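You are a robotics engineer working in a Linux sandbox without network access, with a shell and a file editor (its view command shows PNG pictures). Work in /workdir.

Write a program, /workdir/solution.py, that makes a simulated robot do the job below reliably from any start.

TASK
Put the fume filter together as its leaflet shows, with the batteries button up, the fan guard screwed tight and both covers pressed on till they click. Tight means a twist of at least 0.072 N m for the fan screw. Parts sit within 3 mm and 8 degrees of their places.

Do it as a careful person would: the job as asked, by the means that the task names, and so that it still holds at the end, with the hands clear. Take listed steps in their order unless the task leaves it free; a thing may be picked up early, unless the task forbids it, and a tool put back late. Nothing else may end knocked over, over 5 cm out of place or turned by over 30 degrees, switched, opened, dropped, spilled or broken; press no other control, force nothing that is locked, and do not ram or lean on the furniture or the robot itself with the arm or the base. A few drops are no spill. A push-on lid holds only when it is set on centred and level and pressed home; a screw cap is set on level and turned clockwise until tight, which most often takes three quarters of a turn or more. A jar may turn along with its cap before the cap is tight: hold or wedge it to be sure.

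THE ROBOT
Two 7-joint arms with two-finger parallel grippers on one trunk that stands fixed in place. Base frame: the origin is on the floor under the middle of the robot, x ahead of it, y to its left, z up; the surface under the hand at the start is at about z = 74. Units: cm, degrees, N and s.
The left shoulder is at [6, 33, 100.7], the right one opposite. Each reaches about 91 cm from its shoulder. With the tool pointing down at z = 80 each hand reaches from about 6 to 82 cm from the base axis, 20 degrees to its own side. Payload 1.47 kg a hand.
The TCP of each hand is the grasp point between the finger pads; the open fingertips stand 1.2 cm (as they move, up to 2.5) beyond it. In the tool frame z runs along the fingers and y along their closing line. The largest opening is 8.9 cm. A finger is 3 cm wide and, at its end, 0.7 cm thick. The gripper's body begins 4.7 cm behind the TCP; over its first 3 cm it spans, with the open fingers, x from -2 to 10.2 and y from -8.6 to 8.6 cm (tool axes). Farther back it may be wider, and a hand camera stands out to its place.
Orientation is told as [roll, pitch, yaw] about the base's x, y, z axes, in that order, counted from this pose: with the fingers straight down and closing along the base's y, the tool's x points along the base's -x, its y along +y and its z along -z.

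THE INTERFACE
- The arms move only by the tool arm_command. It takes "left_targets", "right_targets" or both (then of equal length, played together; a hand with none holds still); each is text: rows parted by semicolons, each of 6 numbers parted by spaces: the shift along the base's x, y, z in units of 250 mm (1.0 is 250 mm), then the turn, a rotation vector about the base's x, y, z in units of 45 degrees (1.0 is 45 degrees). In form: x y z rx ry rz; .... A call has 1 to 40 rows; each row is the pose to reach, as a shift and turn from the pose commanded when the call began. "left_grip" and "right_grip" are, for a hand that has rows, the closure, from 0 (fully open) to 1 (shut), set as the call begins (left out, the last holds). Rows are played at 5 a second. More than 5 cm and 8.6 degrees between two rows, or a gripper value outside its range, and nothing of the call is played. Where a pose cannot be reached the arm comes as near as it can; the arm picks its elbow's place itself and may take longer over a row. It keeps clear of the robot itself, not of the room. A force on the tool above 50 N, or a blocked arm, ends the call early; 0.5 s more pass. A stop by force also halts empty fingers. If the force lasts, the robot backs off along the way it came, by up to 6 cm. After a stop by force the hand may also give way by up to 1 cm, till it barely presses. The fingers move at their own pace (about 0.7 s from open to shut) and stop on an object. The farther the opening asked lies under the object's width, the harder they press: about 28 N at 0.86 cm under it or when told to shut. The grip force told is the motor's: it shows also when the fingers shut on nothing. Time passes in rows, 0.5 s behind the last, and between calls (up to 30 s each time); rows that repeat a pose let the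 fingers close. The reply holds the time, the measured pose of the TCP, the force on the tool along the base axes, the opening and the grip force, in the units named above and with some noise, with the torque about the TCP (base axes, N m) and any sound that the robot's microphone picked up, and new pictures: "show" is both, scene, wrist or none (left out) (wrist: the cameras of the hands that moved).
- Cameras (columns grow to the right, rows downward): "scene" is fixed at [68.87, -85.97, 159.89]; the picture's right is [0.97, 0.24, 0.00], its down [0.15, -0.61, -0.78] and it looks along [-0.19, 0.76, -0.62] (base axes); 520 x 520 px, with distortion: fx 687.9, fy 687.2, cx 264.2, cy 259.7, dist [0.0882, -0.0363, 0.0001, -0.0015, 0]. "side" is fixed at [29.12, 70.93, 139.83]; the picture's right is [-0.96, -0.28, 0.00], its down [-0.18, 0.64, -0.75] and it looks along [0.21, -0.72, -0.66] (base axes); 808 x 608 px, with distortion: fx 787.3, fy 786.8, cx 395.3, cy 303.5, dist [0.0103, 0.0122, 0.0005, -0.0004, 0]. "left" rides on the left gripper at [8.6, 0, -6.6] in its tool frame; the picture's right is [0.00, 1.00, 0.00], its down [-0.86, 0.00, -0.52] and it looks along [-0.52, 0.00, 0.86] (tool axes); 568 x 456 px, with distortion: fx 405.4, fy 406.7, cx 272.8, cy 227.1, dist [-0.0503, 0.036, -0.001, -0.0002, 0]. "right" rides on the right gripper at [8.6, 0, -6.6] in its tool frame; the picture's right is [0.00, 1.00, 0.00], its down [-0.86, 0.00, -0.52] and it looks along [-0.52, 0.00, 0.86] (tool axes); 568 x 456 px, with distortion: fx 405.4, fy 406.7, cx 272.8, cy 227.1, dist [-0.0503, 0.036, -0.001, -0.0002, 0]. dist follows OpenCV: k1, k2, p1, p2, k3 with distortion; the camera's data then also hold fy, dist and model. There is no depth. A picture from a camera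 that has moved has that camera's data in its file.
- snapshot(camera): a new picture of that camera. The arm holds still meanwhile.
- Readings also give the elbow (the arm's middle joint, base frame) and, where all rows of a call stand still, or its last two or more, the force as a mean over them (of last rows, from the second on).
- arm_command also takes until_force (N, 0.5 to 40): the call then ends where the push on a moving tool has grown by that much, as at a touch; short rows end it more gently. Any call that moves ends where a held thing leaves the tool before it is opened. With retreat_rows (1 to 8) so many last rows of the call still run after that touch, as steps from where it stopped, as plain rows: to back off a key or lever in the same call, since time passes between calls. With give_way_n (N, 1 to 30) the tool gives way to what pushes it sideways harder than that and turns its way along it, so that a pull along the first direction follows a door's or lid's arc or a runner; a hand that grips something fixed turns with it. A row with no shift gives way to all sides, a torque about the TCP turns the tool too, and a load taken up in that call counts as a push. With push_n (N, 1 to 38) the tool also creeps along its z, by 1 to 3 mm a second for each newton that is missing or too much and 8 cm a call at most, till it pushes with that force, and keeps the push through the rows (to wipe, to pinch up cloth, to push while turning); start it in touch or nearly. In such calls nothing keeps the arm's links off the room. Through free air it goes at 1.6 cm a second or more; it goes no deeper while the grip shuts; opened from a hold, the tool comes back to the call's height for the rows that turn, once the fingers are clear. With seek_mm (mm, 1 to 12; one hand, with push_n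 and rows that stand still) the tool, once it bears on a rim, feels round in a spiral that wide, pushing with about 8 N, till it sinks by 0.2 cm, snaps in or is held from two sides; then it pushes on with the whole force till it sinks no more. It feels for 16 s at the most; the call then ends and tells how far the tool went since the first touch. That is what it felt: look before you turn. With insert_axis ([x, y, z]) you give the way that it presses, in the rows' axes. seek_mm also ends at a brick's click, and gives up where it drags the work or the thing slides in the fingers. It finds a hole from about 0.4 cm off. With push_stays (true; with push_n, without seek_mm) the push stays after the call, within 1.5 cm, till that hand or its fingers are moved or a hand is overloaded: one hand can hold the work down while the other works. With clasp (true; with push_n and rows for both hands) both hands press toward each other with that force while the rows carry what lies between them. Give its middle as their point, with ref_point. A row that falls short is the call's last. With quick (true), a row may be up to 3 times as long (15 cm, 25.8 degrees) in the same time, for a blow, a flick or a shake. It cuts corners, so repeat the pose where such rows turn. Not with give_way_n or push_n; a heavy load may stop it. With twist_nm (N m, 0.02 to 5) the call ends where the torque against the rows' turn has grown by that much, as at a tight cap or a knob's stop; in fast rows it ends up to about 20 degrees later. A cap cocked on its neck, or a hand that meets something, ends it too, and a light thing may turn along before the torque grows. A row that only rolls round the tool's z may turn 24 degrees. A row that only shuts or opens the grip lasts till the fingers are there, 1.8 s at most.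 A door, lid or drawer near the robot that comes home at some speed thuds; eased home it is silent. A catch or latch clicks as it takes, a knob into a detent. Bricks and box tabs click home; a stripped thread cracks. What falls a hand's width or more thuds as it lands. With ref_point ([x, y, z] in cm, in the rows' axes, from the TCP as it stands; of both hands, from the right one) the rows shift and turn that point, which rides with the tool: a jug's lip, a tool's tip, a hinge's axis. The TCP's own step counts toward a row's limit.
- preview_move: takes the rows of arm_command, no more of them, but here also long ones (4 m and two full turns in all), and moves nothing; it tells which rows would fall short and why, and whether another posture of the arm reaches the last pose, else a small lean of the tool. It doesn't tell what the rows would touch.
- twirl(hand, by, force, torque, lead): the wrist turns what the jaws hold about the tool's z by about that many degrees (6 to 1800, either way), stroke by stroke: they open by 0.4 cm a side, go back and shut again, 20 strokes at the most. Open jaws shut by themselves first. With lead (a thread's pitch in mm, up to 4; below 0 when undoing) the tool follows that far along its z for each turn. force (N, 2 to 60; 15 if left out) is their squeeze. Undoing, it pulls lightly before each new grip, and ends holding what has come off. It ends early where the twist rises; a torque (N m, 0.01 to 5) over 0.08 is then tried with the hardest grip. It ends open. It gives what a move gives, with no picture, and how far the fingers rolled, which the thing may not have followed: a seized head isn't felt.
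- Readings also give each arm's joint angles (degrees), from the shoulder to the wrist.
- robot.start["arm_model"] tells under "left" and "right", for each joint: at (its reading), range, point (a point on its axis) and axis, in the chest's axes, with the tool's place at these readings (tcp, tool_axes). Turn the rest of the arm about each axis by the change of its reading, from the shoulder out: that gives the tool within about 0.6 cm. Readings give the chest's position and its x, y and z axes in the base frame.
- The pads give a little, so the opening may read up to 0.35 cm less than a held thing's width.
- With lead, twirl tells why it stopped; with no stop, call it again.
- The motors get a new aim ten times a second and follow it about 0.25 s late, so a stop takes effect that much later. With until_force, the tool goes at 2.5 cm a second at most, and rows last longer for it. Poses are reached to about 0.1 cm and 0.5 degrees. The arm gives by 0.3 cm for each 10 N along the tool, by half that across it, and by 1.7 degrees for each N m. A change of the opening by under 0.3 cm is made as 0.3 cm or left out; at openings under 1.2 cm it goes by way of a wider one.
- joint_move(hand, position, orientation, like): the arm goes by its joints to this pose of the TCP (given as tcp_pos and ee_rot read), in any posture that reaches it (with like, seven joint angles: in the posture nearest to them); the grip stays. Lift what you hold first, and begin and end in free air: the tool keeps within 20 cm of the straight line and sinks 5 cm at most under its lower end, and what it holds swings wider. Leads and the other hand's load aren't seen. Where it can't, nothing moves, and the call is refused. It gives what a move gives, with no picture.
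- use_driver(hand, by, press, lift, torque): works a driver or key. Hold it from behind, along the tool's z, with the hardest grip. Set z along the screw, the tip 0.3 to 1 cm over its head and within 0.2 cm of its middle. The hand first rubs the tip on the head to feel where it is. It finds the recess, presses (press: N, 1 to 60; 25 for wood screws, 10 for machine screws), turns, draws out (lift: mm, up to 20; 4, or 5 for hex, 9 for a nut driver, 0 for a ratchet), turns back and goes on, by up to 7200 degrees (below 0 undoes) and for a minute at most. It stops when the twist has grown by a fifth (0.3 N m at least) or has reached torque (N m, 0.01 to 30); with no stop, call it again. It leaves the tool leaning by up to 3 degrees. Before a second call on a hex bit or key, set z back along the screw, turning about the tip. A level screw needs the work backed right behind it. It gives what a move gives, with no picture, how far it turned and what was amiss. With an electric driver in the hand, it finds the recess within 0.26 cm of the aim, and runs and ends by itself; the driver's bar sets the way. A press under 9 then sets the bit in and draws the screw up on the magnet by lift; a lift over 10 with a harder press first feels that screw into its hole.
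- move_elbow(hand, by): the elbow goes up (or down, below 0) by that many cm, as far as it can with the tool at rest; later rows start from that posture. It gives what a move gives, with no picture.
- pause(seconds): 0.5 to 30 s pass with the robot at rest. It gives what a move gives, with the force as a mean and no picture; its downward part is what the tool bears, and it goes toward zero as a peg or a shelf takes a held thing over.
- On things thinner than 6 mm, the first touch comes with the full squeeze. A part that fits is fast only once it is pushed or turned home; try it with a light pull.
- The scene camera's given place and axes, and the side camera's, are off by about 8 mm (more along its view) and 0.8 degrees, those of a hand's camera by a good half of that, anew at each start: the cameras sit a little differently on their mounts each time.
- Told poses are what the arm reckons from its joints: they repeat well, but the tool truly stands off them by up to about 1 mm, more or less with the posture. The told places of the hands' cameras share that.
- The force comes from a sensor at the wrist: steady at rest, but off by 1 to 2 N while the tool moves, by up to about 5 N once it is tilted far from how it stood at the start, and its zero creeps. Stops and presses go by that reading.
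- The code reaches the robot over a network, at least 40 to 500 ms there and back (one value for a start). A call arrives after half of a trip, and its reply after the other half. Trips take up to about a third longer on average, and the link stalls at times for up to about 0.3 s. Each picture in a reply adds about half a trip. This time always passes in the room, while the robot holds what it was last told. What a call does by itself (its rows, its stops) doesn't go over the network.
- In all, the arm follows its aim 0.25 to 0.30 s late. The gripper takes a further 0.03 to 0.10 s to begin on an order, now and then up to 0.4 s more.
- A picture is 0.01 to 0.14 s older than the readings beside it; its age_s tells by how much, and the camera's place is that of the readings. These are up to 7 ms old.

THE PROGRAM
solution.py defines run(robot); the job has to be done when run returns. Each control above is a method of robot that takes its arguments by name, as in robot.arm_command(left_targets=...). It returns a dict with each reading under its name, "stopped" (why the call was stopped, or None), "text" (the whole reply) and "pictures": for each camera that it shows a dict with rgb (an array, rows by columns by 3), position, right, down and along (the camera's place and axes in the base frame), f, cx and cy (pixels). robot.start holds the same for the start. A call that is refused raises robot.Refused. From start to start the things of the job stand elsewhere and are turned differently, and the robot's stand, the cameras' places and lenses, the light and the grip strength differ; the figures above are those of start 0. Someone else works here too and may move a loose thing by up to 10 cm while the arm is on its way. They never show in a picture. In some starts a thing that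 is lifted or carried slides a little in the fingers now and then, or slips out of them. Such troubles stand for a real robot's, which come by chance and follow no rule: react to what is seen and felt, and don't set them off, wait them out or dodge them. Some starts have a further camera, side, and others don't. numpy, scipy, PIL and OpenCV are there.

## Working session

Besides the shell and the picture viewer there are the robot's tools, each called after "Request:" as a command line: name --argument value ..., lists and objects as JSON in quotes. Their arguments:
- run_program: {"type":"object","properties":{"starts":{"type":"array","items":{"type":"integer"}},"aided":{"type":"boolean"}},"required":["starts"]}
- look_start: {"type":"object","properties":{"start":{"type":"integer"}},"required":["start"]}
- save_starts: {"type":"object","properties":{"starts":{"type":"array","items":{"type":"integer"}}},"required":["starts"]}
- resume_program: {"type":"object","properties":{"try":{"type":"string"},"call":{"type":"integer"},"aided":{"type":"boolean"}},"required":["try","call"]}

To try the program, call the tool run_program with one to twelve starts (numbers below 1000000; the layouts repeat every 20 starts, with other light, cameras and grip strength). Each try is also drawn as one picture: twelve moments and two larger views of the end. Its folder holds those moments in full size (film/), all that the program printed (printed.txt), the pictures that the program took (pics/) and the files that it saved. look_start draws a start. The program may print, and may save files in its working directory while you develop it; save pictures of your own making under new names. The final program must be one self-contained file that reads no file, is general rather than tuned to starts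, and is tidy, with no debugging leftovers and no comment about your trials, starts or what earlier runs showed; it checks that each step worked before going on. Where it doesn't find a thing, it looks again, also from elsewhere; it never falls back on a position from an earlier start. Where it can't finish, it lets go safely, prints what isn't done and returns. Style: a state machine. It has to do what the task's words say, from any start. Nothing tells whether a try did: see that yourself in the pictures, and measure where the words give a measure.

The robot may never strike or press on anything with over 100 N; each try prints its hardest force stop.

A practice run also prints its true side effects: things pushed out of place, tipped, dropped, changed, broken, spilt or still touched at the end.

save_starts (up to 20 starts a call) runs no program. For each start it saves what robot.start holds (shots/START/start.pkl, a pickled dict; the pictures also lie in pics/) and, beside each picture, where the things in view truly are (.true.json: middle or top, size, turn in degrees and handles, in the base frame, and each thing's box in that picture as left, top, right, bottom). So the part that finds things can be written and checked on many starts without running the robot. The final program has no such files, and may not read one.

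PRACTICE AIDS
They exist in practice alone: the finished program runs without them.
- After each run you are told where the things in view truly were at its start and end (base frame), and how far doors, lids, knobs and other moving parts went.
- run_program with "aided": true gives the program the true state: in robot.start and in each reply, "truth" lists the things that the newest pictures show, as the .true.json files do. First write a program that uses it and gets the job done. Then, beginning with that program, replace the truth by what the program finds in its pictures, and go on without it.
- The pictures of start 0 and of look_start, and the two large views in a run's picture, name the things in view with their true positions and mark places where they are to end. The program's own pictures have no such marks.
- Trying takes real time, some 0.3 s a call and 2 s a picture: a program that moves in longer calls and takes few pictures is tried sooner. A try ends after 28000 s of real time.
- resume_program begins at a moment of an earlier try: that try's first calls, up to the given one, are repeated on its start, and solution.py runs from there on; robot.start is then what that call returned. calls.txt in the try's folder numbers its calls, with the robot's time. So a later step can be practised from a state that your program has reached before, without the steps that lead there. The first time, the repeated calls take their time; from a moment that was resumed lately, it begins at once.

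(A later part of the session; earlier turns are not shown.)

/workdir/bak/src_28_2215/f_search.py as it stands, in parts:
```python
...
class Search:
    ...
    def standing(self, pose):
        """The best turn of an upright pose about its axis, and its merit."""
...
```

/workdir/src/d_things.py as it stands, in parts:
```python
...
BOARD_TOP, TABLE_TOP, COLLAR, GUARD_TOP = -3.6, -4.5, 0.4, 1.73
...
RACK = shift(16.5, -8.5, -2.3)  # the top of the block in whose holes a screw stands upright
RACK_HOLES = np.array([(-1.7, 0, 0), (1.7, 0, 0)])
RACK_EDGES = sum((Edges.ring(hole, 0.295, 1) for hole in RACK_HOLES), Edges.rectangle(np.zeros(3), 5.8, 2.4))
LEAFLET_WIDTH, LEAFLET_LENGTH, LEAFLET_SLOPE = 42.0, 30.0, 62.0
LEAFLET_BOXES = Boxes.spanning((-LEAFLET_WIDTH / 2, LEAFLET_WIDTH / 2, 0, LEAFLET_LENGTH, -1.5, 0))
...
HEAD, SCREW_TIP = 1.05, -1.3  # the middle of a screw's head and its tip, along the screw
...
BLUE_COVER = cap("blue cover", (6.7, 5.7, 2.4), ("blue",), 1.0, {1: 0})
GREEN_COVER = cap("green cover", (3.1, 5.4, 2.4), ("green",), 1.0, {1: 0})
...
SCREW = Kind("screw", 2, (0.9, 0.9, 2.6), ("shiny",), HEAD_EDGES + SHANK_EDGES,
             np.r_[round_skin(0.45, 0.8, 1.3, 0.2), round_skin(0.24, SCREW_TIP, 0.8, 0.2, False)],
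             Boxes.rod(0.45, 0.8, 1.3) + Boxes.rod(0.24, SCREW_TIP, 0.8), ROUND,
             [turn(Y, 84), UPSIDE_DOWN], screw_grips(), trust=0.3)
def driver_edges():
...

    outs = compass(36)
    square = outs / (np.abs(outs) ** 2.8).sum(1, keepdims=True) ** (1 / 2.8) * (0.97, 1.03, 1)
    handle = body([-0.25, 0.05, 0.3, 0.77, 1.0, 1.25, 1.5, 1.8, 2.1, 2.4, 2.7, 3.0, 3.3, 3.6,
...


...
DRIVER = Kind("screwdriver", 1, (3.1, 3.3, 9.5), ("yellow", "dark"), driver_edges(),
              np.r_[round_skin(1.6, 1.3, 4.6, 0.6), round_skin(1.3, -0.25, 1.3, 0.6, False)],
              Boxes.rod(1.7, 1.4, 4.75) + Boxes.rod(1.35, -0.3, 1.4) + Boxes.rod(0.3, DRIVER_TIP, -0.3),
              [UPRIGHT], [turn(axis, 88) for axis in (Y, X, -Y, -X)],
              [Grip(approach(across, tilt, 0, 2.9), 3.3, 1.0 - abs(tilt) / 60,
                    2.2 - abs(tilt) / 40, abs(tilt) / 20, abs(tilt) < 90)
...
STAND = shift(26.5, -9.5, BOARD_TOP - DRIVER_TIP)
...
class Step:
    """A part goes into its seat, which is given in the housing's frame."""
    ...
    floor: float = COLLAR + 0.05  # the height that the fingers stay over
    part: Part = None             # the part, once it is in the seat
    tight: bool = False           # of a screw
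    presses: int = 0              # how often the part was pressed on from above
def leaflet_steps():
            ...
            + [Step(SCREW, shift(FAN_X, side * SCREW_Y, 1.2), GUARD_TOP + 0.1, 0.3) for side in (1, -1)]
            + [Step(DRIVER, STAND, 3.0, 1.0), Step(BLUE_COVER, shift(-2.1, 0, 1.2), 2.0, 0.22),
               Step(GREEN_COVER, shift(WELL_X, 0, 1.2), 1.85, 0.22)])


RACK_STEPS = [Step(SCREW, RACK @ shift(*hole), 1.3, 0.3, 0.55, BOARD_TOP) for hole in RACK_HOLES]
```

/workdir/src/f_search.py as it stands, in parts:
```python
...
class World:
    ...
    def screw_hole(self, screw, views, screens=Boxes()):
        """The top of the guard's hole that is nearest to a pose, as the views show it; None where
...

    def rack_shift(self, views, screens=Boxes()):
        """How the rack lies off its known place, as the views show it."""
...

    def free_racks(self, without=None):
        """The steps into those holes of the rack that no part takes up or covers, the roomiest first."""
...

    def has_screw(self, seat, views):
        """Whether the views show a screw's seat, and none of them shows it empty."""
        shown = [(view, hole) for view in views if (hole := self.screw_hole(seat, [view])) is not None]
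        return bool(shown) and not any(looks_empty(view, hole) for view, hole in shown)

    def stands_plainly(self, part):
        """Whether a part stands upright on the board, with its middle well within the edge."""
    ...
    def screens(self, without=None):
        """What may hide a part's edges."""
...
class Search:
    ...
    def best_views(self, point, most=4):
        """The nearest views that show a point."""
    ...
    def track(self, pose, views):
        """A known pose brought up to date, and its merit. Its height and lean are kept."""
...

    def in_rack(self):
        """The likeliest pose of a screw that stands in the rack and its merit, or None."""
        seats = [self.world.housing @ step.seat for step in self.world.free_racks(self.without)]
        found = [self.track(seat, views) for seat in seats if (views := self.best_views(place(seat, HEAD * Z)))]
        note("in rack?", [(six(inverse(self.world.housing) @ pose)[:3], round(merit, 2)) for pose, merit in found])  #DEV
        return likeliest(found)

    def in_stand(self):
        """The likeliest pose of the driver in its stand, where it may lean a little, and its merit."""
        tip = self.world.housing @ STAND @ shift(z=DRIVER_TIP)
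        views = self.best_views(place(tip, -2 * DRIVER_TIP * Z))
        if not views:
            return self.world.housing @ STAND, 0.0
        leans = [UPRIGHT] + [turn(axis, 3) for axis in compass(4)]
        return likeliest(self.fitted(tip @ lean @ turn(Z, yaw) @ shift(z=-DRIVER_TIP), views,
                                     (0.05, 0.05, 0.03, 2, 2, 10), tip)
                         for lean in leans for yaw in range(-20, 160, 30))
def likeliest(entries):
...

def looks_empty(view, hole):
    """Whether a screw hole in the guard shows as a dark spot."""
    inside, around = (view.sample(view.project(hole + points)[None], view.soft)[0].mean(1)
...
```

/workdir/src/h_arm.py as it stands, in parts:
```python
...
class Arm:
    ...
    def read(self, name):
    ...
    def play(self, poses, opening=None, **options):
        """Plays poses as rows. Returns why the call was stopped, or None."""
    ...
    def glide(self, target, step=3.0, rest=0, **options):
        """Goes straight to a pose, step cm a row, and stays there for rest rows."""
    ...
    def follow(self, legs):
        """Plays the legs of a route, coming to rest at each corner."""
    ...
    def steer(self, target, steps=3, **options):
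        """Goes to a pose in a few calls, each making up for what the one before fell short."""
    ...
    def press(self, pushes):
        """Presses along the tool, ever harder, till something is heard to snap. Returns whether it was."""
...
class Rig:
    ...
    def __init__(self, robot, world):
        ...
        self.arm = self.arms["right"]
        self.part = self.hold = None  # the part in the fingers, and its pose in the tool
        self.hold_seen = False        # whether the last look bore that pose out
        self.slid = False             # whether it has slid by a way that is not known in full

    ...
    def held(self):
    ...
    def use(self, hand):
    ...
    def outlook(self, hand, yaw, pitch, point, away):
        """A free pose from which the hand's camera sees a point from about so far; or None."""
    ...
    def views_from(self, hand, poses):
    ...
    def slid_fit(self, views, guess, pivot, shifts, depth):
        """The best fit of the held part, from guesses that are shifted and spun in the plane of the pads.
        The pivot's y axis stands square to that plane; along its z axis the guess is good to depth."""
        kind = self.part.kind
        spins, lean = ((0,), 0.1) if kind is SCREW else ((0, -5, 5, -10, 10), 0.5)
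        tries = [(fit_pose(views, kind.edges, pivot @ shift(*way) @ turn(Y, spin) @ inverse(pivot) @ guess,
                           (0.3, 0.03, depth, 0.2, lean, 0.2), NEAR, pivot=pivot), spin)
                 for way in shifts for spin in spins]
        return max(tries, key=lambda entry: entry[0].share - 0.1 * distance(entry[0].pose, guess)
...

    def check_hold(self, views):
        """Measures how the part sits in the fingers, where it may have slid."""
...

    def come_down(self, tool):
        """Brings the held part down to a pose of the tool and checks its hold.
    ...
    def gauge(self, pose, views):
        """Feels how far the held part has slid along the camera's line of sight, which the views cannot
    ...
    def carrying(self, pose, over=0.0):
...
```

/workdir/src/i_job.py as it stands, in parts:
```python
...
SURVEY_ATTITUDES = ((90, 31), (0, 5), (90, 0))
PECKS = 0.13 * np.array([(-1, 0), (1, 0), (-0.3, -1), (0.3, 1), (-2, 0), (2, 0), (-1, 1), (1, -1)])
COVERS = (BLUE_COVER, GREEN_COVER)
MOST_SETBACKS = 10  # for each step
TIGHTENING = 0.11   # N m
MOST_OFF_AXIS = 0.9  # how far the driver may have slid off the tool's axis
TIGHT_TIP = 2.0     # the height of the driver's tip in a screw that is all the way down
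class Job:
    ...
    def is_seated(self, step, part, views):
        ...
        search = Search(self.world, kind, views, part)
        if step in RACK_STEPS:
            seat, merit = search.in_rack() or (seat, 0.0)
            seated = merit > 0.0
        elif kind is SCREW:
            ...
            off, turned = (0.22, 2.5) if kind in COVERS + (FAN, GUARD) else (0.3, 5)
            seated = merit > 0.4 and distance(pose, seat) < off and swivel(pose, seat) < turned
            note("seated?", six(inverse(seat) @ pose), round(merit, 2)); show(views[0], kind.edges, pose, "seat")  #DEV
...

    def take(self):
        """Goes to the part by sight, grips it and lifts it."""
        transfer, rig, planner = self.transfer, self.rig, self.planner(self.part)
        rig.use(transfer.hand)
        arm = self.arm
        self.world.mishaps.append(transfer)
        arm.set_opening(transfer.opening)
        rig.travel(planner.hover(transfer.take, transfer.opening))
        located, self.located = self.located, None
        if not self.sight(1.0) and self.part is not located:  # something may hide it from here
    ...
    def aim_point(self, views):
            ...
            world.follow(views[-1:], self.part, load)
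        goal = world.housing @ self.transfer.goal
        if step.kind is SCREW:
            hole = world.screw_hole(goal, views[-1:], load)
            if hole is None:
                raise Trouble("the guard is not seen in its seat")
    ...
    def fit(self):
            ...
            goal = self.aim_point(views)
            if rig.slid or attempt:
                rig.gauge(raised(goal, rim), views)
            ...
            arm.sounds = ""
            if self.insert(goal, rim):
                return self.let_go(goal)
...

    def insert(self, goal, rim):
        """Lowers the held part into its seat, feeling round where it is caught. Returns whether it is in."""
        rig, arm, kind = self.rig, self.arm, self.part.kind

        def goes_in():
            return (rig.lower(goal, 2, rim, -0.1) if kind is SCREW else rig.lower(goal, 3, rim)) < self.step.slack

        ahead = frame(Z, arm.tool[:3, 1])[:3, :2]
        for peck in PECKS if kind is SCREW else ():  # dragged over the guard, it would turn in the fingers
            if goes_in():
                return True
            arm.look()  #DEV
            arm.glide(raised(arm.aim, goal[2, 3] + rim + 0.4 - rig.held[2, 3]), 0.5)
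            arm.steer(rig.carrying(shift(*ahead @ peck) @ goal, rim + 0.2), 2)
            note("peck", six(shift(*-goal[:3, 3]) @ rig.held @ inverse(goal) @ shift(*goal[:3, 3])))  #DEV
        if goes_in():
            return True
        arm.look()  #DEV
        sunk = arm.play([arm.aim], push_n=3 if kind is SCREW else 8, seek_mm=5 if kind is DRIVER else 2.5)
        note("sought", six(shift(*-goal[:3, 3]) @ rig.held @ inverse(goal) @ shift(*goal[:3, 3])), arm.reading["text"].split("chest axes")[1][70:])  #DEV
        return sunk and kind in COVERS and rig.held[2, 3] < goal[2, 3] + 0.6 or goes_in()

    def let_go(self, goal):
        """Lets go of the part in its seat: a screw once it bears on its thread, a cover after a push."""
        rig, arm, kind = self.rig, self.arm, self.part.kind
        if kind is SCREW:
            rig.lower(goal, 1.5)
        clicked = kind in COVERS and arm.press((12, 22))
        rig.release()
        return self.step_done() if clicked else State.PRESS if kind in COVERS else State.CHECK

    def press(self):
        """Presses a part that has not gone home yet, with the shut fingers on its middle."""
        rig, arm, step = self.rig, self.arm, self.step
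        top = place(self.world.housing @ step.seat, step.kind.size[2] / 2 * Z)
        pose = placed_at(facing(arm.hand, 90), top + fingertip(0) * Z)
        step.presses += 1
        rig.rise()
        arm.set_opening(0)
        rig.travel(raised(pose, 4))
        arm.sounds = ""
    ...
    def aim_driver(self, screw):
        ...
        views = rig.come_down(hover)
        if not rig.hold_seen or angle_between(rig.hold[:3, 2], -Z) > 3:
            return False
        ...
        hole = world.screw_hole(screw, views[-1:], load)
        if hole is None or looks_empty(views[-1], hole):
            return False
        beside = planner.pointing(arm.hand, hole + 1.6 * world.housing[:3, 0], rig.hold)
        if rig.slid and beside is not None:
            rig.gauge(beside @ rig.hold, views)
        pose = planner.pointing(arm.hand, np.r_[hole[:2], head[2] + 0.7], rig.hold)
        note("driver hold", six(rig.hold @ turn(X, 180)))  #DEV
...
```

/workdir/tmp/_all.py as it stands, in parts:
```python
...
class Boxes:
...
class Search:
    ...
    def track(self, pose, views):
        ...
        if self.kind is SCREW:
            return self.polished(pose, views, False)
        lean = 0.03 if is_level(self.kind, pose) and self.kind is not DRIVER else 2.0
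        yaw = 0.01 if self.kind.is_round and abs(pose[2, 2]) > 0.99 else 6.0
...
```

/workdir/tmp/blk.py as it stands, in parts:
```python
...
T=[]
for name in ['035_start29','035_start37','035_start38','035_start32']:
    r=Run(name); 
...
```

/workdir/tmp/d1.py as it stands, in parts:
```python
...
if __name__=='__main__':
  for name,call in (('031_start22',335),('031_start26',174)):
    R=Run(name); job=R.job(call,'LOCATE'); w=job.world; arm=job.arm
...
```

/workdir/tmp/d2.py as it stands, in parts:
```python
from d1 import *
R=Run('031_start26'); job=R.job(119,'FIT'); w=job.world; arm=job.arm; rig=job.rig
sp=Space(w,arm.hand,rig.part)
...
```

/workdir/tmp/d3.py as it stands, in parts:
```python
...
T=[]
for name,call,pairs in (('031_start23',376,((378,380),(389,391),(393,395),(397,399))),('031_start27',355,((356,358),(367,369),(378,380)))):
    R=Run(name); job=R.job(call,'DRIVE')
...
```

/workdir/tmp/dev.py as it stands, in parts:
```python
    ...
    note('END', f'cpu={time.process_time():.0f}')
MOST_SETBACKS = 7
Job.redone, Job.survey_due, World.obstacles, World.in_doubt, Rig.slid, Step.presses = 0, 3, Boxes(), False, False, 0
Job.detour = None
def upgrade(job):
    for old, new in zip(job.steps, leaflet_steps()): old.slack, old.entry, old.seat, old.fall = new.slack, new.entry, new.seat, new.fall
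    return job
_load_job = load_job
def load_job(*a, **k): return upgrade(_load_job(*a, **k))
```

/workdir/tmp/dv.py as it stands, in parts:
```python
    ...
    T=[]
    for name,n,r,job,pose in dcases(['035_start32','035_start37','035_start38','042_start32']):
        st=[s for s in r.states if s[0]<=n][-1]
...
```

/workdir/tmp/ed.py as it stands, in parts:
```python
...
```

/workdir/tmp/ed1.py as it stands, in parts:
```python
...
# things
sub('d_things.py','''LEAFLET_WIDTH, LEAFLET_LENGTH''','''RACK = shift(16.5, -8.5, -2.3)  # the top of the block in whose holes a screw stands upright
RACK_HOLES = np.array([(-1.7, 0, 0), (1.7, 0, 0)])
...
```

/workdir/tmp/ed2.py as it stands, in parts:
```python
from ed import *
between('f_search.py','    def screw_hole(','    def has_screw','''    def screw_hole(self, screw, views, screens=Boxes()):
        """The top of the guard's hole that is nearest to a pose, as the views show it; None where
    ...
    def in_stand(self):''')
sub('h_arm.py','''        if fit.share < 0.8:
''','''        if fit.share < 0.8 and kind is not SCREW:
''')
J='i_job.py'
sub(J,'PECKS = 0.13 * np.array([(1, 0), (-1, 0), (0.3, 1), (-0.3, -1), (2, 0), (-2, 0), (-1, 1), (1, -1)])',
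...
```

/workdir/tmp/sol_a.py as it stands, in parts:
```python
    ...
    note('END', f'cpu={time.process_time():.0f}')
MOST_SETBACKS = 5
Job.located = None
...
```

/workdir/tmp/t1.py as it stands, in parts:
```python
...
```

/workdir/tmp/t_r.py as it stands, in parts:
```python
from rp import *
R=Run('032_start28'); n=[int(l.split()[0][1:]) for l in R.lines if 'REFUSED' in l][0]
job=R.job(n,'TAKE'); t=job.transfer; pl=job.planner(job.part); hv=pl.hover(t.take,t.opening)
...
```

View /workdir/tmp/m.png

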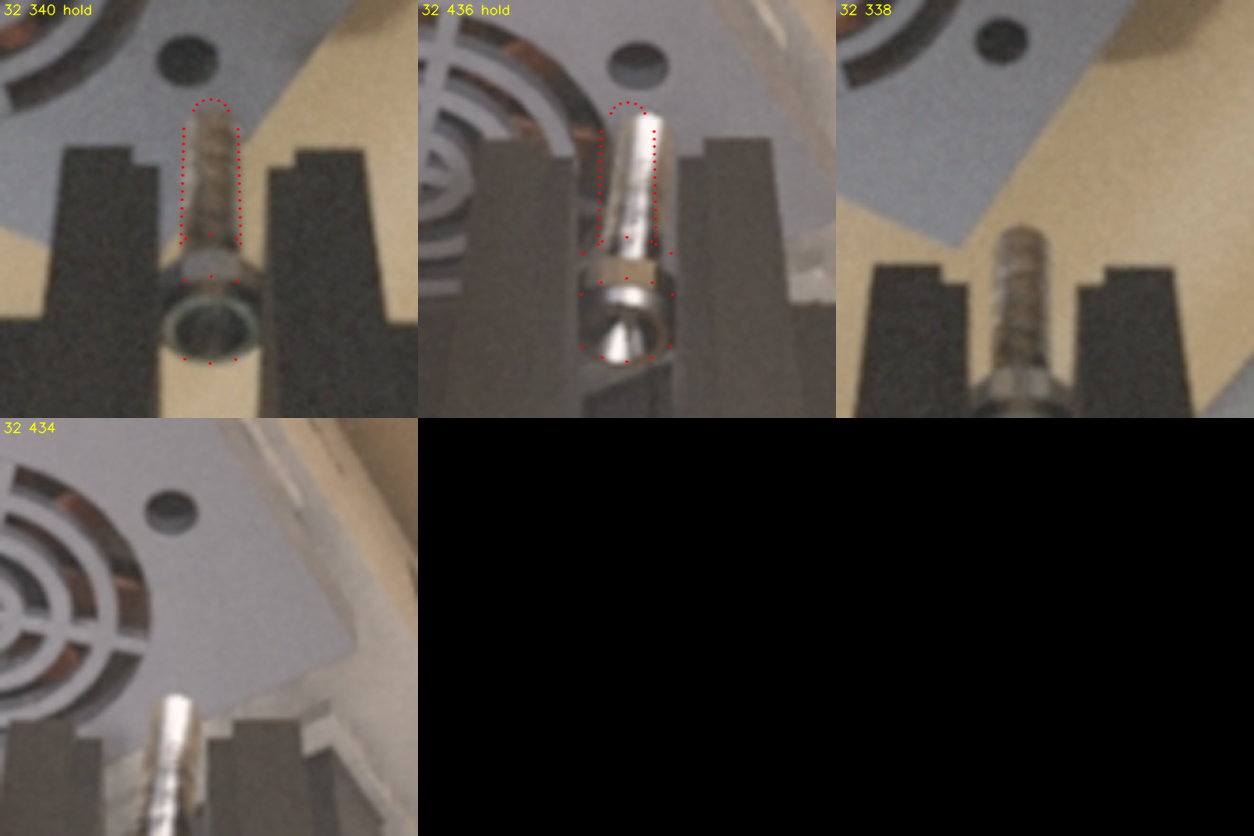

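```bash
cd /workdir/tmp; python3 - <<'E'
from ed import *
# things
sub('d_things.py','''RACK_EDGES = sum((Edges.ring(hole, 0.295, 1) for hole in RACK_HOLES), Edges.rectangle(np.zeros(3), 5.8, 2.4))
''','''RACK_EDGES = sum((Edges.ring(hole, 0.295, 1) for hole in RACK_HOLES), Edges.rectangle(0 * Z, 5.8, 2.4)).at(RACK)
STAND_EDGES = (Edges.ring(0 * Z, 0.33, 1) + Edges.rectangle(0 * Z, 2.4, 2.4)).at(shift(26.5, -9.5, -0.6))
''')
sub('d_things.py','''    part: Part = None             # the part, once it is in the seat
''','''    holder: Edges = None          # the block that has the seat, unless the housing has it
    part: Part = None             # the part, once it is in the seat
''')
sub('d_things.py','Step(DRIVER, STAND, 3.0, 1.0), Step(BLUE_COVER, shift(-2.1, 0, 1.2), 2.0, 0.22),\n               Step(GREEN_COVER','Step(DRIVER, STAND, 3.0, 1.0, holder=STAND_EDGES),\n               Step(BLUE_COVER, shift(-2.1, 0, 1.2), 2.0, 0.22), Step(GREEN_COVER')
sub('d_things.py','1.3, 0.3, 0.55, BOARD_TOP) for','1.3, 0.3, 0.55, BOARD_TOP, RACK_EDGES) for')
sub('d_things.py','** (1 / 2.8) * (0.97, 1.03, 1)','** (1 / 2.8) * (0.96, 1.02, 1)')
# search
between('f_search.py','    def rack_shift(','    def free_racks(','''    def holder_shift(self, step, views, screens=Boxes()):
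        """How the block that has a step's seat lies off its known place; None where the views do not show it."""
        fit = fit_pose(views, step.holder, self.housing, (0.3, 0.3, 0.01, 0.01, 0.01, 0.5), FAR,
                       self.screens() + screens, self.housing @ step.seat)
        note("holder", six(inverse(self.housing @ step.seat) @ fit.pose @ step.seat), round(fit.share, 2), fit.count); show(views[0], step.holder, fit.pose, "holder")  #DEV
        return fit.pose @ inverse(self.housing) if fit.share > 0.45 and fit.count > 20 else None

''')
between('f_search.py','    def in_rack(self):','    def in_stand(','''    def in_rack(self):
        """The likeliest pose of a screw that stands in the rack and its merit, or None."""
        found = []
        for step in self.world.free_racks(self.without):
            seat = self.world.housing @ step.seat
            views = self.best_views(place(seat, HEAD * Z))
            moved = self.world.holder_shift(step, views) if views else None
            if moved is not None and not any(looks_empty(view, (moved @ seat)[:3, 3]) for view in views):
                found.append((moved @ seat, 0.2 + self.track(moved @ seat, views)[1]))
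        note("in rack?", [(six(inverse(self.world.housing) @ pose)[:3], round(merit, 2)) for pose, merit in found])  #DEV
        return likeliest(found)

''')
sub('f_search.py','(0.05, 0.05, 0.03, 2, 2, 10), tip)','(0.15, 0.15, 0.03, 2, 2, 10), tip)')
sub('f_search.py','"""Whether a screw hole in the guard shows as a dark spot."""','"""Whether a hole for a screw shows as a dark spot."""')
# arm
between('h_arm.py','    def check_hold(self','    def come_down(','''    def driver_fit(self, views, guess):
        """The best fit of the held driver, which leans ever more between the pads as it works."""
        tool = views[-1].tool
        ray = frame(guess[:3, 3] - views[-1].eye, tool[:3, 1], tool[:3, 3])
        fits = [fit_pose(views, DRIVER.edges, ray @ shift(0.3 * k) @ turn(Y, lean) @ inverse(ray) @ guess,
                         (0.3, 0.03, 0.15, 0.2, 3, 6), NEAR, pivot=tool)
                for k in range(-6, 7) for lean in (0, -4, 4, -8, 8)]
        return max(fits, key=lambda fit: fit.support(1.3) / max(fit.count, 1))

    def screw_fit(self, views, guess):
        """The best fit of the held screw, moved only in the ways that the camera can tell."""
        from_above = abs(self.hold[2, 2]) > 0.98
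        spreads = (0.15, 0.02, 0.02, 3, 2, 0.1) if from_above else (0.02, 0.02, 0.15, 3, 0.1, 0.1)
        return fit_pose(views, SCREW.edges, guess, spreads, NEAR[1:], pivot=guess @ shift(z=HEAD))

    def block_fit(self, views, guess):
        """The best fit of any other held part: as it was gripped, unless it has plainly slid."""
        view = views[-1]
        fit = fit_pose(views, self.part.kind.edges, guess, (0.1, 0.03, 0.015, 0.2, 0.3, 0.2), NEAR[1:],
                       pivot=view.tool @ shift(z=fingertip(self.arm.width) - 0.8))
        if fit.share < 0.8:
            ray = frame(guess[:3, 3] - view.eye, view.tool[:3, 1], guess[:3, 3])
            shifts = [(0.3 * k, 0, depth) for k in range(-3, 4) for depth in (0, -0.2, 0.35)]
            slid = self.slid_fit(views, guess, ray, shifts, 0.025)
            note("slid?", round(fit.share, 2), round(slid.share, 2))  #DEV
            if slid.share > fit.share + 0.2:
                fit, self.slid = slid, True
        return fit

    def check_hold(self, views):
        """Measures how the part sits in the fingers."""
        tool, kind = views[-1].tool, self.part.kind
        fit = {DRIVER: self.driver_fit, SCREW: self.screw_fit}.get(kind, self.block_fit)(views, tool @ self.hold)
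        note("hold", kind.name, (inverse(tool) @ fit.pose)[:3, 3], six(inverse(tool) @ fit.pose @ inverse(self.hold))[3:], (inverse(tool) @ fit.pose - self.hold)[:3, 3], round(fit.share, 2), fit.count, "SLID" * self.slid); show(views[-1], kind.edges, fit.pose, "hold")  #DEV
        self.hold_seen = fit.share > 0.3
        if self.hold_seen:
            self.hold = inverse(tool) @ fit.pose

''')
sub('h_arm.py','''        kind = self.part.kind
        spins, lean = ((0,), 0.1) if kind is SCREW else ((0, -5, 5, -10, 10), 0.5)
        tries = [(fit_pose(views, kind.edges, pivot @ shift(*way) @ turn(Y, spin) @ inverse(pivot) @ guess,
                           (0.3, 0.03, depth, 0.2, lean, 0.2), NEAR, pivot=pivot), spin)
                 for way in shifts for spin in spins]''','''        tries = [(fit_pose(views, self.part.kind.edges, pivot @ shift(*way) @ turn(Y, spin) @ inverse(pivot) @ guess,
                           (0.3, 0.03, depth, 0.2, 0.5, 0.2), NEAR, pivot=pivot), spin)
                 for way in shifts for spin in (0, -5, 5, -10, 10)]''')
# job
sub('i_job.py','seated = merit > 0.0','seated = merit > 0.4')
sub('i_job.py','''        rig.use(transfer.hand)
        arm = self.arm
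        self.world.mishaps.append(transfer)
''','''        rig.use(transfer.hand)
        arm = self.arm
        self.world.mishaps.append(transfer)
        if self.detour:
            self.aim_at_rack()
''')
sub('i_job.py','''    def take(self):''','''    def aim_at_rack(self):
        """Corrects the goal by a view from above: with a screw in the fingers, the rack is seen edge on."""
        world, rig, hand = self.world, self.rig, self.arm.hand
        point = (world.housing @ self.detour.seat)[:3, 3]
        poses = (rig.outlook(hand, yaw, pitch, point, 17) for pitch in (31, 10) for yaw in (90, 45, 135))
        views = rig.views_from(hand, [pose for pose in poses if pose is not None][:1])
        moved = world.holder_shift(self.detour, views) if views else None
        if moved is not None:
            self.transfer.goal = inverse(world.housing) @ moved @ world.housing @ self.transfer.goal

    def take(self):''')
between('i_job.py','        if step in RACK_STEPS:\n            return world.rack_shift','        goal = world.housing @ self.transfer.goal\n        if step.kind is SCREW:','''        if step.holder:
            moved = world.holder_shift(step, views[-1:], load) if views[-1].tool[2, 2] < -0.98 else None
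            return (np.eye(4) if moved is None else moved) @ world.housing @ self.transfer.goal
        world.follow(views[-1:], self.part, load)
''')
sub('i_job.py','if rig.slid or attempt:','if step.kind not in THIN and (rig.slid or attempt):')
sub('i_job.py','COVERS = (BLUE_COVER, GREEN_COVER)','COVERS, THIN = (BLUE_COVER, GREEN_COVER), (SCREW, DRIVER)')
between('i_job.py','    def insert(self','    def press(self)','''    def insert(self, goal, rim):
        """Lowers the held part into its seat, feeling round where it is caught. Returns whether it is in."""
        rig, arm, slack = self.rig, self.arm, self.step.slack
        if rig.lower(goal, 3, rim) < slack:
            return True
        arm.look()  #DEV
        sunk = arm.play([arm.aim], push_n=8, seek_mm=2.5)
        note("sought", six(shift(*-goal[:3, 3]) @ rig.held @ inverse(goal) @ shift(*goal[:3, 3])), arm.reading["text"].split("chest axes")[1][70:])  #DEV
        snapped = sunk and self.part.kind in COVERS and rig.held[2, 3] < goal[2, 3] + 0.6
        return snapped or rig.lower(goal, 3, rim) < slack

    def peck(self, goal, rim):
        """Lowers a thin part at one spot after another, till it finds its hole: dragged about, it would
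        turn in the fingers. Returns whether it is in."""
        rig, arm = self.rig, self.arm
        ahead = frame(Z, arm.tool[:3, 1])[:3, :2]
        for spot in PECKS:
            if spot.any():
                arm.look()  #DEV
                arm.glide(raised(arm.aim, goal[2, 3] + rim + 0.4 - rig.held[2, 3]), 0.5)
                arm.steer(rig.carrying(shift(*ahead @ spot) @ goal, rim + 0.2), 2)
                note("peck", six(shift(*-goal[:3, 3]) @ rig.held @ inverse(goal) @ shift(*goal[:3, 3])))  #DEV
            if rig.lower(goal, 2, rim, -0.1) < self.step.slack:
                return True
        return False

    def let_go(self, goal):
        """Lets go of the part in its seat: a thin one once it bears on something, a cover after a push."""
        rig, arm, kind = self.rig, self.arm, self.part.kind
        if kind in THIN:
            rig.lower(goal, 1.5)
        clicked = kind in COVERS and arm.press((12, 22))
        rig.release()
        if kind is SCREW and not self.detour:
            self.run_down(goal)
        arm.glide(raised(arm.aim, 5), 2.0)
        return self.step_done() if clicked else State.PRESS if kind in COVERS else State.CHECK

    def run_down(self, screw):
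        """Turns a screw that stands on its thread with the fingers, till it is snug."""
        arm = self.arm
        head = np.r_[screw[:2, 3], self.part.pose[2, 3] + HEAD]
        start = frame(-Z, arm.tool[:3, 1], head + (fingertip(0.9) - 0.1) * Z)
        arm.steer(start, 2)
        tell(self.robot, arm, "before")  #DEV
        arm.call("twirl", hand=arm.hand, by=1800, lead=PITCH, torque=SNUG)
        arm.commanded = arm.told
        tell(self.robot, arm, "twirl")  #DEV

''')
sub('i_job.py','if self.insert(goal, rim):','if (self.peck if step.kind in THIN else self.insert)(goal, rim):')
sub('i_job.py','PECKS = 0.13 * np.array([(-1, 0), (1, 0),','PECKS = 0.13 * np.array([(0, 0), (-1, 0), (1, 0),')
sub('i_job.py','TIGHTENING = 0.11   # N m\n','SNUG, TIGHTENING = 0.04, 0.11  # N m\nPITCH = 0.8  # mm\n')
sub('h_arm.py','''        self.part = self.hold = None
        self.arm.glide(raised(self.arm.aim, 5), 2.0)
''','''        self.part = self.hold = None
''')
sub('i_job.py','''        beside = planner.pointing(arm.hand, hole + 1.6 * world.housing[:3, 0], rig.hold)
        if rig.slid and beside is not None:
            rig.gauge(beside @ rig.hold, views)
''','')
sub('i_job.py','angle_between(rig.hold[:3, 2], -Z) > 3:','angle_between(rig.hold[:3, 2], -Z) > 4.5:')
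s=open('dev.py').read()
s=s.replace("Job.detour = None\n","""Job.detour = None
def tell(robot, arm, label):
    text = arm.reading['text'].split('chest axes')[1][60:]
    r = robot.snapshot(camera=arm.hand)
    out = [f"{t['name'][-5:]} {t['centre']} y{t['yaw']:.0f} t{t.get('tilt')}" for t in r.get('truth') or () if any(k in t['name'] for k in ('screw', 'housing')) and 'driver' not in t['name']]
    note(label, repr(text[:300]), '|', '; '.join(out))
""").replace("old.seat, old.fall = new.slack, new.entry, new.seat, new.fall","old.seat, old.fall, old.holder = new.slack, new.entry, new.seat, new.fall, new.holder").replace("MOST_SETBACKS = 7","MOST_SETBACKS = 5")
open('dev.py','w').write(s)
E
grep -n "release()" -A2 ../src/i_job.py
```

```text
361:        rig.release()
362-        self.setbacks += 0.5
363-        rig.rise()
--
434:        rig.release()
435-        if kind is SCREW and not self.detour:
436-            self.run_down(goal)
--
564:            rig.release()
565-        rig.part = None
566-        if self.calibrated:
```

```bash
cd /workdir/tmp; python3 - <<'E'
from ed import *
between('f_search.py','    def in_rack(self):','    def in_stand(','''    def standing(self, pose, views):
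        """An upright screw's pose moved into the nearest hole of the rack, and its merit there."""
        step = min(RACK_STEPS, key=lambda step: distance(self.world.housing @ step.seat, pose))
        moved = self.world.holder_shift(step, views)
        if moved is None:
            return pose, 0.0
        pose = placed_at(pose, (moved @ self.world.housing @ step.seat)[:3, 3])
        empty = any(looks_empty(view, pose[:3, 3]) for view in views)
        return pose, 0.0 if empty else 0.2 + self.polished(pose, views, False)[1]

    def in_rack(self):
        """The likeliest pose of a screw that stands in the rack and its merit, or None."""
        seats = [self.world.housing @ step.seat for step in self.world.free_racks(self.without)]
        found = [self.standing(seat, views) for seat in seats if (views := self.best_views(place(seat, HEAD * Z)))]
        note("in rack?", [(six(inverse(self.world.housing) @ pose)[:3], round(merit, 2)) for pose, merit in found])  #DEV
        return likeliest(found)

''')
sub('f_search.py','''            return self.polished(pose, views, False)
        lean =''','''            return self.standing(pose, views) if pose[2, 2] > 0.99 else self.polished(pose, views, False)
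        lean =''')
E
cat > t_rk2.py <<'E'
from t1 import *
import _all
log=[]
_all.note=lambda *a: log.append(a)
def brief(): 
    s=' '.join((f"[{a[1][0]:.2f} {a[1][1]:.2f} s{a[2]} n{a[3]}]" if a[0]=='holder' else f"{a[1]:.2f}" if a[0]=='hole' else str([m for _,m in a[1]])) for a in log); log.clear(); return s
r=Run('042_start32')
for ns in ([325],[328],[330],[421],[424],[426],[367,369,371,373],[532],[534]):
    ns=[n for n in ns if n in r.P] or r.looks(ns[0],ns[-1])
    job=r.job(ns[0]-1); V=[r.view(n,job) for n in ns]
    job.world.parts=[p for p in job.world.parts if p.kind is not SCREW]
    if V: Search(job.world,SCREW,V).in_rack(); print(ns,brief())
for name in ('035_start29','035_start32','035_start37','035_start38','032_start28','032_start30','032_start31','032_start35','031_start22','031_start23','031_start26','031_start27'):
    r=Run(name); a,b=r.spans('SURVEY')[0]; job=r.job(b,'PLAN'); V=[r.view(n,job) for n in r.looks(a,b)[:12]]
    Search(job.world,SCREW,V).in_rack(); s=brief()
    job.world.parts=[p for p in job.world.parts if p.kind is not DRIVER]
    p,m=Search(job.world,DRIVER,V).in_stand()
    print(name[4:],s,'| driver',six(inverse(job.world.housing)@p),round(m,2))
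E
OMP_NUM_THREADS=1 timeout 560 python3 t_rk2.py
```

```text
[325] [0.05 -0.07 s0.8799999952316284 n94] 2.32 [0.05 -0.06 s0.8799999952316284 n94] 0.56 [np.float64(0.78), 0.0]Traceback (most recent call last):
  File "/workdir/tmp/t_rk2.py", line 10, in <module>
    job=r.job(ns[0]-1); V=[r.view(n,job) for n in ns]
              ~~^^^
IndexError: list index out of range
```

```bash
cd /workdir/tmp; sed -i 's/^for ns in .*/for ns in ([325],[421],r.looks(326,334)[:1],r.looks(326,334)[1:],r.looks(422,430)[:1],r.looks(422,430)[1:],r.looks(366,374),[532],[534]):/; s/s{a\[2\]}/s{a[2]:.2f}/; s/str(\[m for _,m in a\[1\]\])/str([float(m) for _,m in a[1]])/' t_rk2.py; OMP_NUM_THREADS=1 timeout 560 python3 t_rk2.py
```

```text
[325] [0.05 -0.07 s0.88 n94] 2.32 [0.05 -0.06 s0.88 n94] 0.56 [0.78, 0.0]
[421] [0.08 0.20 s0.91 n94] 0.69 [0.08 0.24 s0.91 n94] 0.46 [0.0, 0.0]
[331] [0.16 -0.23 s0.91 n89] 0.88 [0.16 -0.23 s0.91 n89] 0.41 [0.64, 0.0]
[333] [0.11 -0.20 s0.53 n66] 1.50 [0.11 -0.22 s0.53 n66] 0.43 [0.61, 0.0]
[427] [0.05 0.17 s0.77 n94] 1.62 [0.05 0.19 s0.77 n94] 0.51 [0.75, 0.0]
[429] [0.04 0.18 s0.77 n84] 3.16 [0.04 0.21 s0.77 n84] 0.59 [0.65, 0.0]
[367, 369, 371, 374] [0.01 0.14 s0.98 n94] 0.48 [0.01 0.16 s0.98 n94] 0.51 [0.0, 0.0]
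[532] [0.22 0.20 s0.96 n94] 0.46 [0.22 0.22 s0.96 n94] 0.42 [0.0, 0.0]
[534] [0.19 0.20 s0.98 n49] 0.41 [0.0]
start29 [0.03 0.03 s0.87 n282] 0.48 [0.03 0.03 s0.87 n296] 0.52 [0.0, 0.0] | driver [26.47 -9.59  1.16 -0.05  1.93 10.57] 0.57
start32 [0.02 0.01 s0.92 n282] 0.52 [0.02 0.04 s0.93 n298] 0.54 [0.0, 0.0] | driver [26.44 -9.49  1.15  0.41  1.27 14.11] 0.51
start37 [-0.01 0.00 s0.97 n308] 0.48 [-0.00 -0.01 s0.99 n279] 0.55 [0.0, 0.0] | driver [26.43 -9.54  1.16 -0.    1.72  9.54] 0.48
start38 [-0.01 -0.05 s0.94 n302] 0.43 [-0.02 -0.04 s0.92 n282] 0.52 [0.0, 0.0] | driver [ 26.49  -9.66   1.15   1.33   0.7  103.57] 0.45
start28 [0.05 -0.03 s1.00 n294] 0.44 [0.04 -0.02 s0.98 n282] 0.52 [0.0, 0.0] | driver [26.6  -9.59  1.15 -0.23  0.21 11.62] 0.47
start30 [0.03 0.08 s0.90 n326] 0.48 [0.01 0.02 s0.93 n280] 0.51 [0.0, 0.0] | driver [26.57 -9.43  1.15  0.13  1.52 12.24] 0.54
start31 [-0.00 -0.04 s0.89 n282] 0.47 [-0.00 -0.05 s0.95 n298] 0.45 [0.0, 0.0] | driver [26.58 -9.56  1.16  0.89 -1.24  6.75] 0.5
start35 [0.03 -0.01 s0.95 n279] 0.48 [0.03 -0.01 s0.96 n302] 0.44 [0.0, 0.0] | driver [ 26.55  -9.6    1.15   1.07   0.4  102.9 ] 0.51
start22 [-0.01 -0.07 s0.91 n282] 0.52 [-0.02 -0.07 s0.88 n302] 0.48 [0.0, 0.0] | driver [ 26.44  -9.64   1.15   1.57   0.31 105.11] 0.5
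start23 [-0.05 -0.03 s0.86 n282] 0.56 [-0.05 -0.03 s0.92 n296] 0.53 [0.0, 0.0] | driver [ 26.46  -9.57   1.15   1.68   0.35 105.52] 0.5
start26 [0.03 -0.02 s0.97 n282] 0.47 [0.02 -0.02 s0.96 n309] 0.44 [0.0, 0.0] | driver [26.56 -9.55  1.15 -0.04  0.06 22.45] 0.5
start27 [0.02 -0.05 s0.98 n339] 0.45 [0.01 -0.03 s0.96 n277] 0.51 [0.0, 0.0] | driver [26.67 -9.57  1.15  0.43 -1.22  8.79] 0.56
```

```bash
cd /workdir/tmp; python3 - <<'E'
from ed import *
sub('f_search.py','''        empty = any(looks_empty(view, pose[:3, 3]) for view in views)
        return pose, 0.0 if empty else 0.2 + self.polished(pose, views, False)[1]''','''        filled = np.median([hole_light(view, pose[:3, 3]) for view in views]) - 0.55
        return pose, self.polished(pose, views, False)[1] + 0.5 * min(filled, 0.4)''')
between('f_search.py','def looks_empty(',None,'''def hole_light(view, hole):
    """How light a hole for a screw is against the surface round it: about a half where it is empty."""
    inside, around = (view.sample(view.project(hole + points)[None], view.soft)[0].mean(1)
                      for points in (np.r_[0.08 * compass(12), 0.2 * compass(12)], 0.55 * compass(24)))
    note("hole", round(np.percentile(inside, 85) / np.percentile(around, 60), 2))  #DEV
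    return np.percentile(inside, 85) / np.percentile(around, 60)
''')
between('f_search.py','    def has_screw(','    def stands_plainly','''    def has_screw(self, seat, views):
        """Whether the views show a screw in its seat."""
        lights = [hole_light(view, hole) for view in views if (hole := self.screw_hole(seat, [view])) is not None]
        return bool(lights) and np.median(lights) > 0.78

''')
sub('i_job.py','if hole is None or looks_empty(views[-1], hole):','if hole is None:')
E
OMP_NUM_THREADS=1 timeout 560 python3 t_rk2.py | sed 's/\[[-0-9. ]* s[^]]*\]//g' | cut -c1-60; cd ..; grep -h "^hole" runs/03[125]*/log.txt runs/042*/log.txt | awk '{printf "%.1f\n",$2}' | sort -n | uniq -c | tr '\n' ';' | tr -s ' '; python3 tmp/build.py dev 035_start32 275
```

```text
[325]  2.32  0.56 [0.78, 0.03]
[421]  0.69  0.46 [0.48, -0.01]
[331]  0.88  0.41 [0.61, -0.06]
[333]  1.50  0.43 [0.61, 0.02]
[427]  1.62  0.51 [0.75, 0.22]
[429]  3.16  0.59 [0.65, 0.19]
[367, 369, 371, 374]  0.48  0.51 [0.19, 0.01]
[532]  0.46  0.42 [0.15, 0.24]
[534]  0.41 [0.15]
start29  0.48 0.47 0.57  0.52 0.45 0.64 0.52 [0.3, 0.29] | d
start32  0.52 0.50 0.55  0.54 0.49 0.60 0.51 [0.28, 0.27] | 
start37  0.48 0.42 0.61 0.52  0.55 0.45 0.55 [0.27, 0.27] | 
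start38  0.43 0.51 0.60 0.61  0.52 0.53 0.55 [0.31, 0.31] | 
start28  0.44 0.58 0.38 0.49  0.52 0.39 0.57 [0.26, 0.28] | 
start30  0.48 0.59 0.47 0.48  0.51 0.42 0.51 [0.27, 0.29] | 
start31  0.47 0.48 0.60  0.45 0.52 0.59 0.59 [0.25, 0.22] | 
start35  0.48 0.59 0.54  0.44 0.60 0.50 0.59 [0.32, 0.29] | 
start22  0.52 0.55 0.57  0.48 0.52 0.63 0.64 [0.24, 0.19] | 
start23  0.56 0.51 0.58  0.53 0.47 0.62 0.64 [0.29, 0.31] | 
start26  0.47 0.56 0.47  0.44 0.48 0.64 0.57 [0.28, 0.29] | 
start27  0.45 0.59 0.41 0.53  0.51 0.40 0.64 [0.3, 0.28] | d
 1 0.3; 1 0.4; 2 0.8; 5 0.9; 7 1.0; 17 1.1; 13 1.2; 15 1.3; 12 1.4; 8 1.5; 3 1.6;2712 lines
```

Request:
resume_program --try "035_start32" --call 275 --aided true

```text
start 32: the program ran to its end; ended at 1305 s after 413 calls; force stops 0; side effects: none; picture: runs/044_start32/film.png
truly, at the start (base frame, cm): green battery middle [45.9, 11.2, 77.5], turned 175.0 degrees; green battery middle [31.0, 8.1, 77.5], turned 109.0 degrees; yellow dust filter middle [45.5, 24.0, 77.5], turned -90.0 degrees; carbon cartridge middle [38.3, -8.8, 77.5], turned -176.0 degrees; carbon cartridge middle [41.7, 15.4, 77.5], turned 21.0 degrees; filter fan middle [59.7, -17.3, 75.6], turned -105.0 degrees; fan guard middle [60.5, -32.2, 75.3], turned 172.0 degrees; fan screw middle [63.1, -11.4, 74.8], turned -12.0 degrees; fan screw middle [31.5, -8.3, 75.2], turned -179.0 degrees; green battery cover middle [56.0, 19.6, 76.1], turned 30.0 degrees; blue cartridge cover middle [30.1, -2.0, 76.1], turned -124.0 degrees; stubby screwdriver middle [42.0, -28.7, 79.7], turned 95.0 degrees; fume filter housing middle [51.5, -2.5, 76.9], turned -90.0 degrees; fume filter parts board middle [46.0, -2.5, 75.9], turned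 -90.0 degrees; folded teal t-shirt middle [47.6, 49.1, 76.9], turned -89.0 degrees; fume filter leaflet middle [75.0, -2.5, 87.3], turned -90.0 degrees
truly, at the end (base frame, cm): green battery middle [50.4, 4.9, 77.9], turned -126.0 degrees; green battery middle [52.8, 5.0, 77.9], turned 110.0 degrees; yellow dust filter middle [51.5, 2.0, 77.9], turned -90.0 degrees; carbon cartridge middle [51.6, -2.2, 77.9], turned -90.0 degrees; carbon cartridge middle [51.6, 0.0, 77.9], turned 90.0 degrees; filter fan middle [51.6, -7.9, 79.2], turned -90.0 degrees; fan guard middle [51.7, -7.9, 79.8], turned 90.0 degrees; fan screw middle [48.9, -7.9, 79.4], turned -168.0 degrees; fan screw middle [54.3, -7.9, 79.4], turned -88.0 degrees; green battery cover middle [51.6, 5.0, 79.7], turned 90.0 degrees; blue cartridge cover middle [51.6, -0.3, 79.7], turned -90.0 degrees; folded teal t-shirt middle [47.6, 49.1, 76.9], turned -89.0 degrees; stubby screwdriver middle [42.0, -28.8, 79.7], turned 98.0 degrees; folded teal t-shirt middle [49.3, 49.6, 74.9], turned -91.0 degrees
fit, screw: the part has left the fingers
take, screw: the fingers missed the part
set_down, screw: the part has left the fingers
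fit, green cover: the part has slid too far in the fingers
The fume filter is put together.
```

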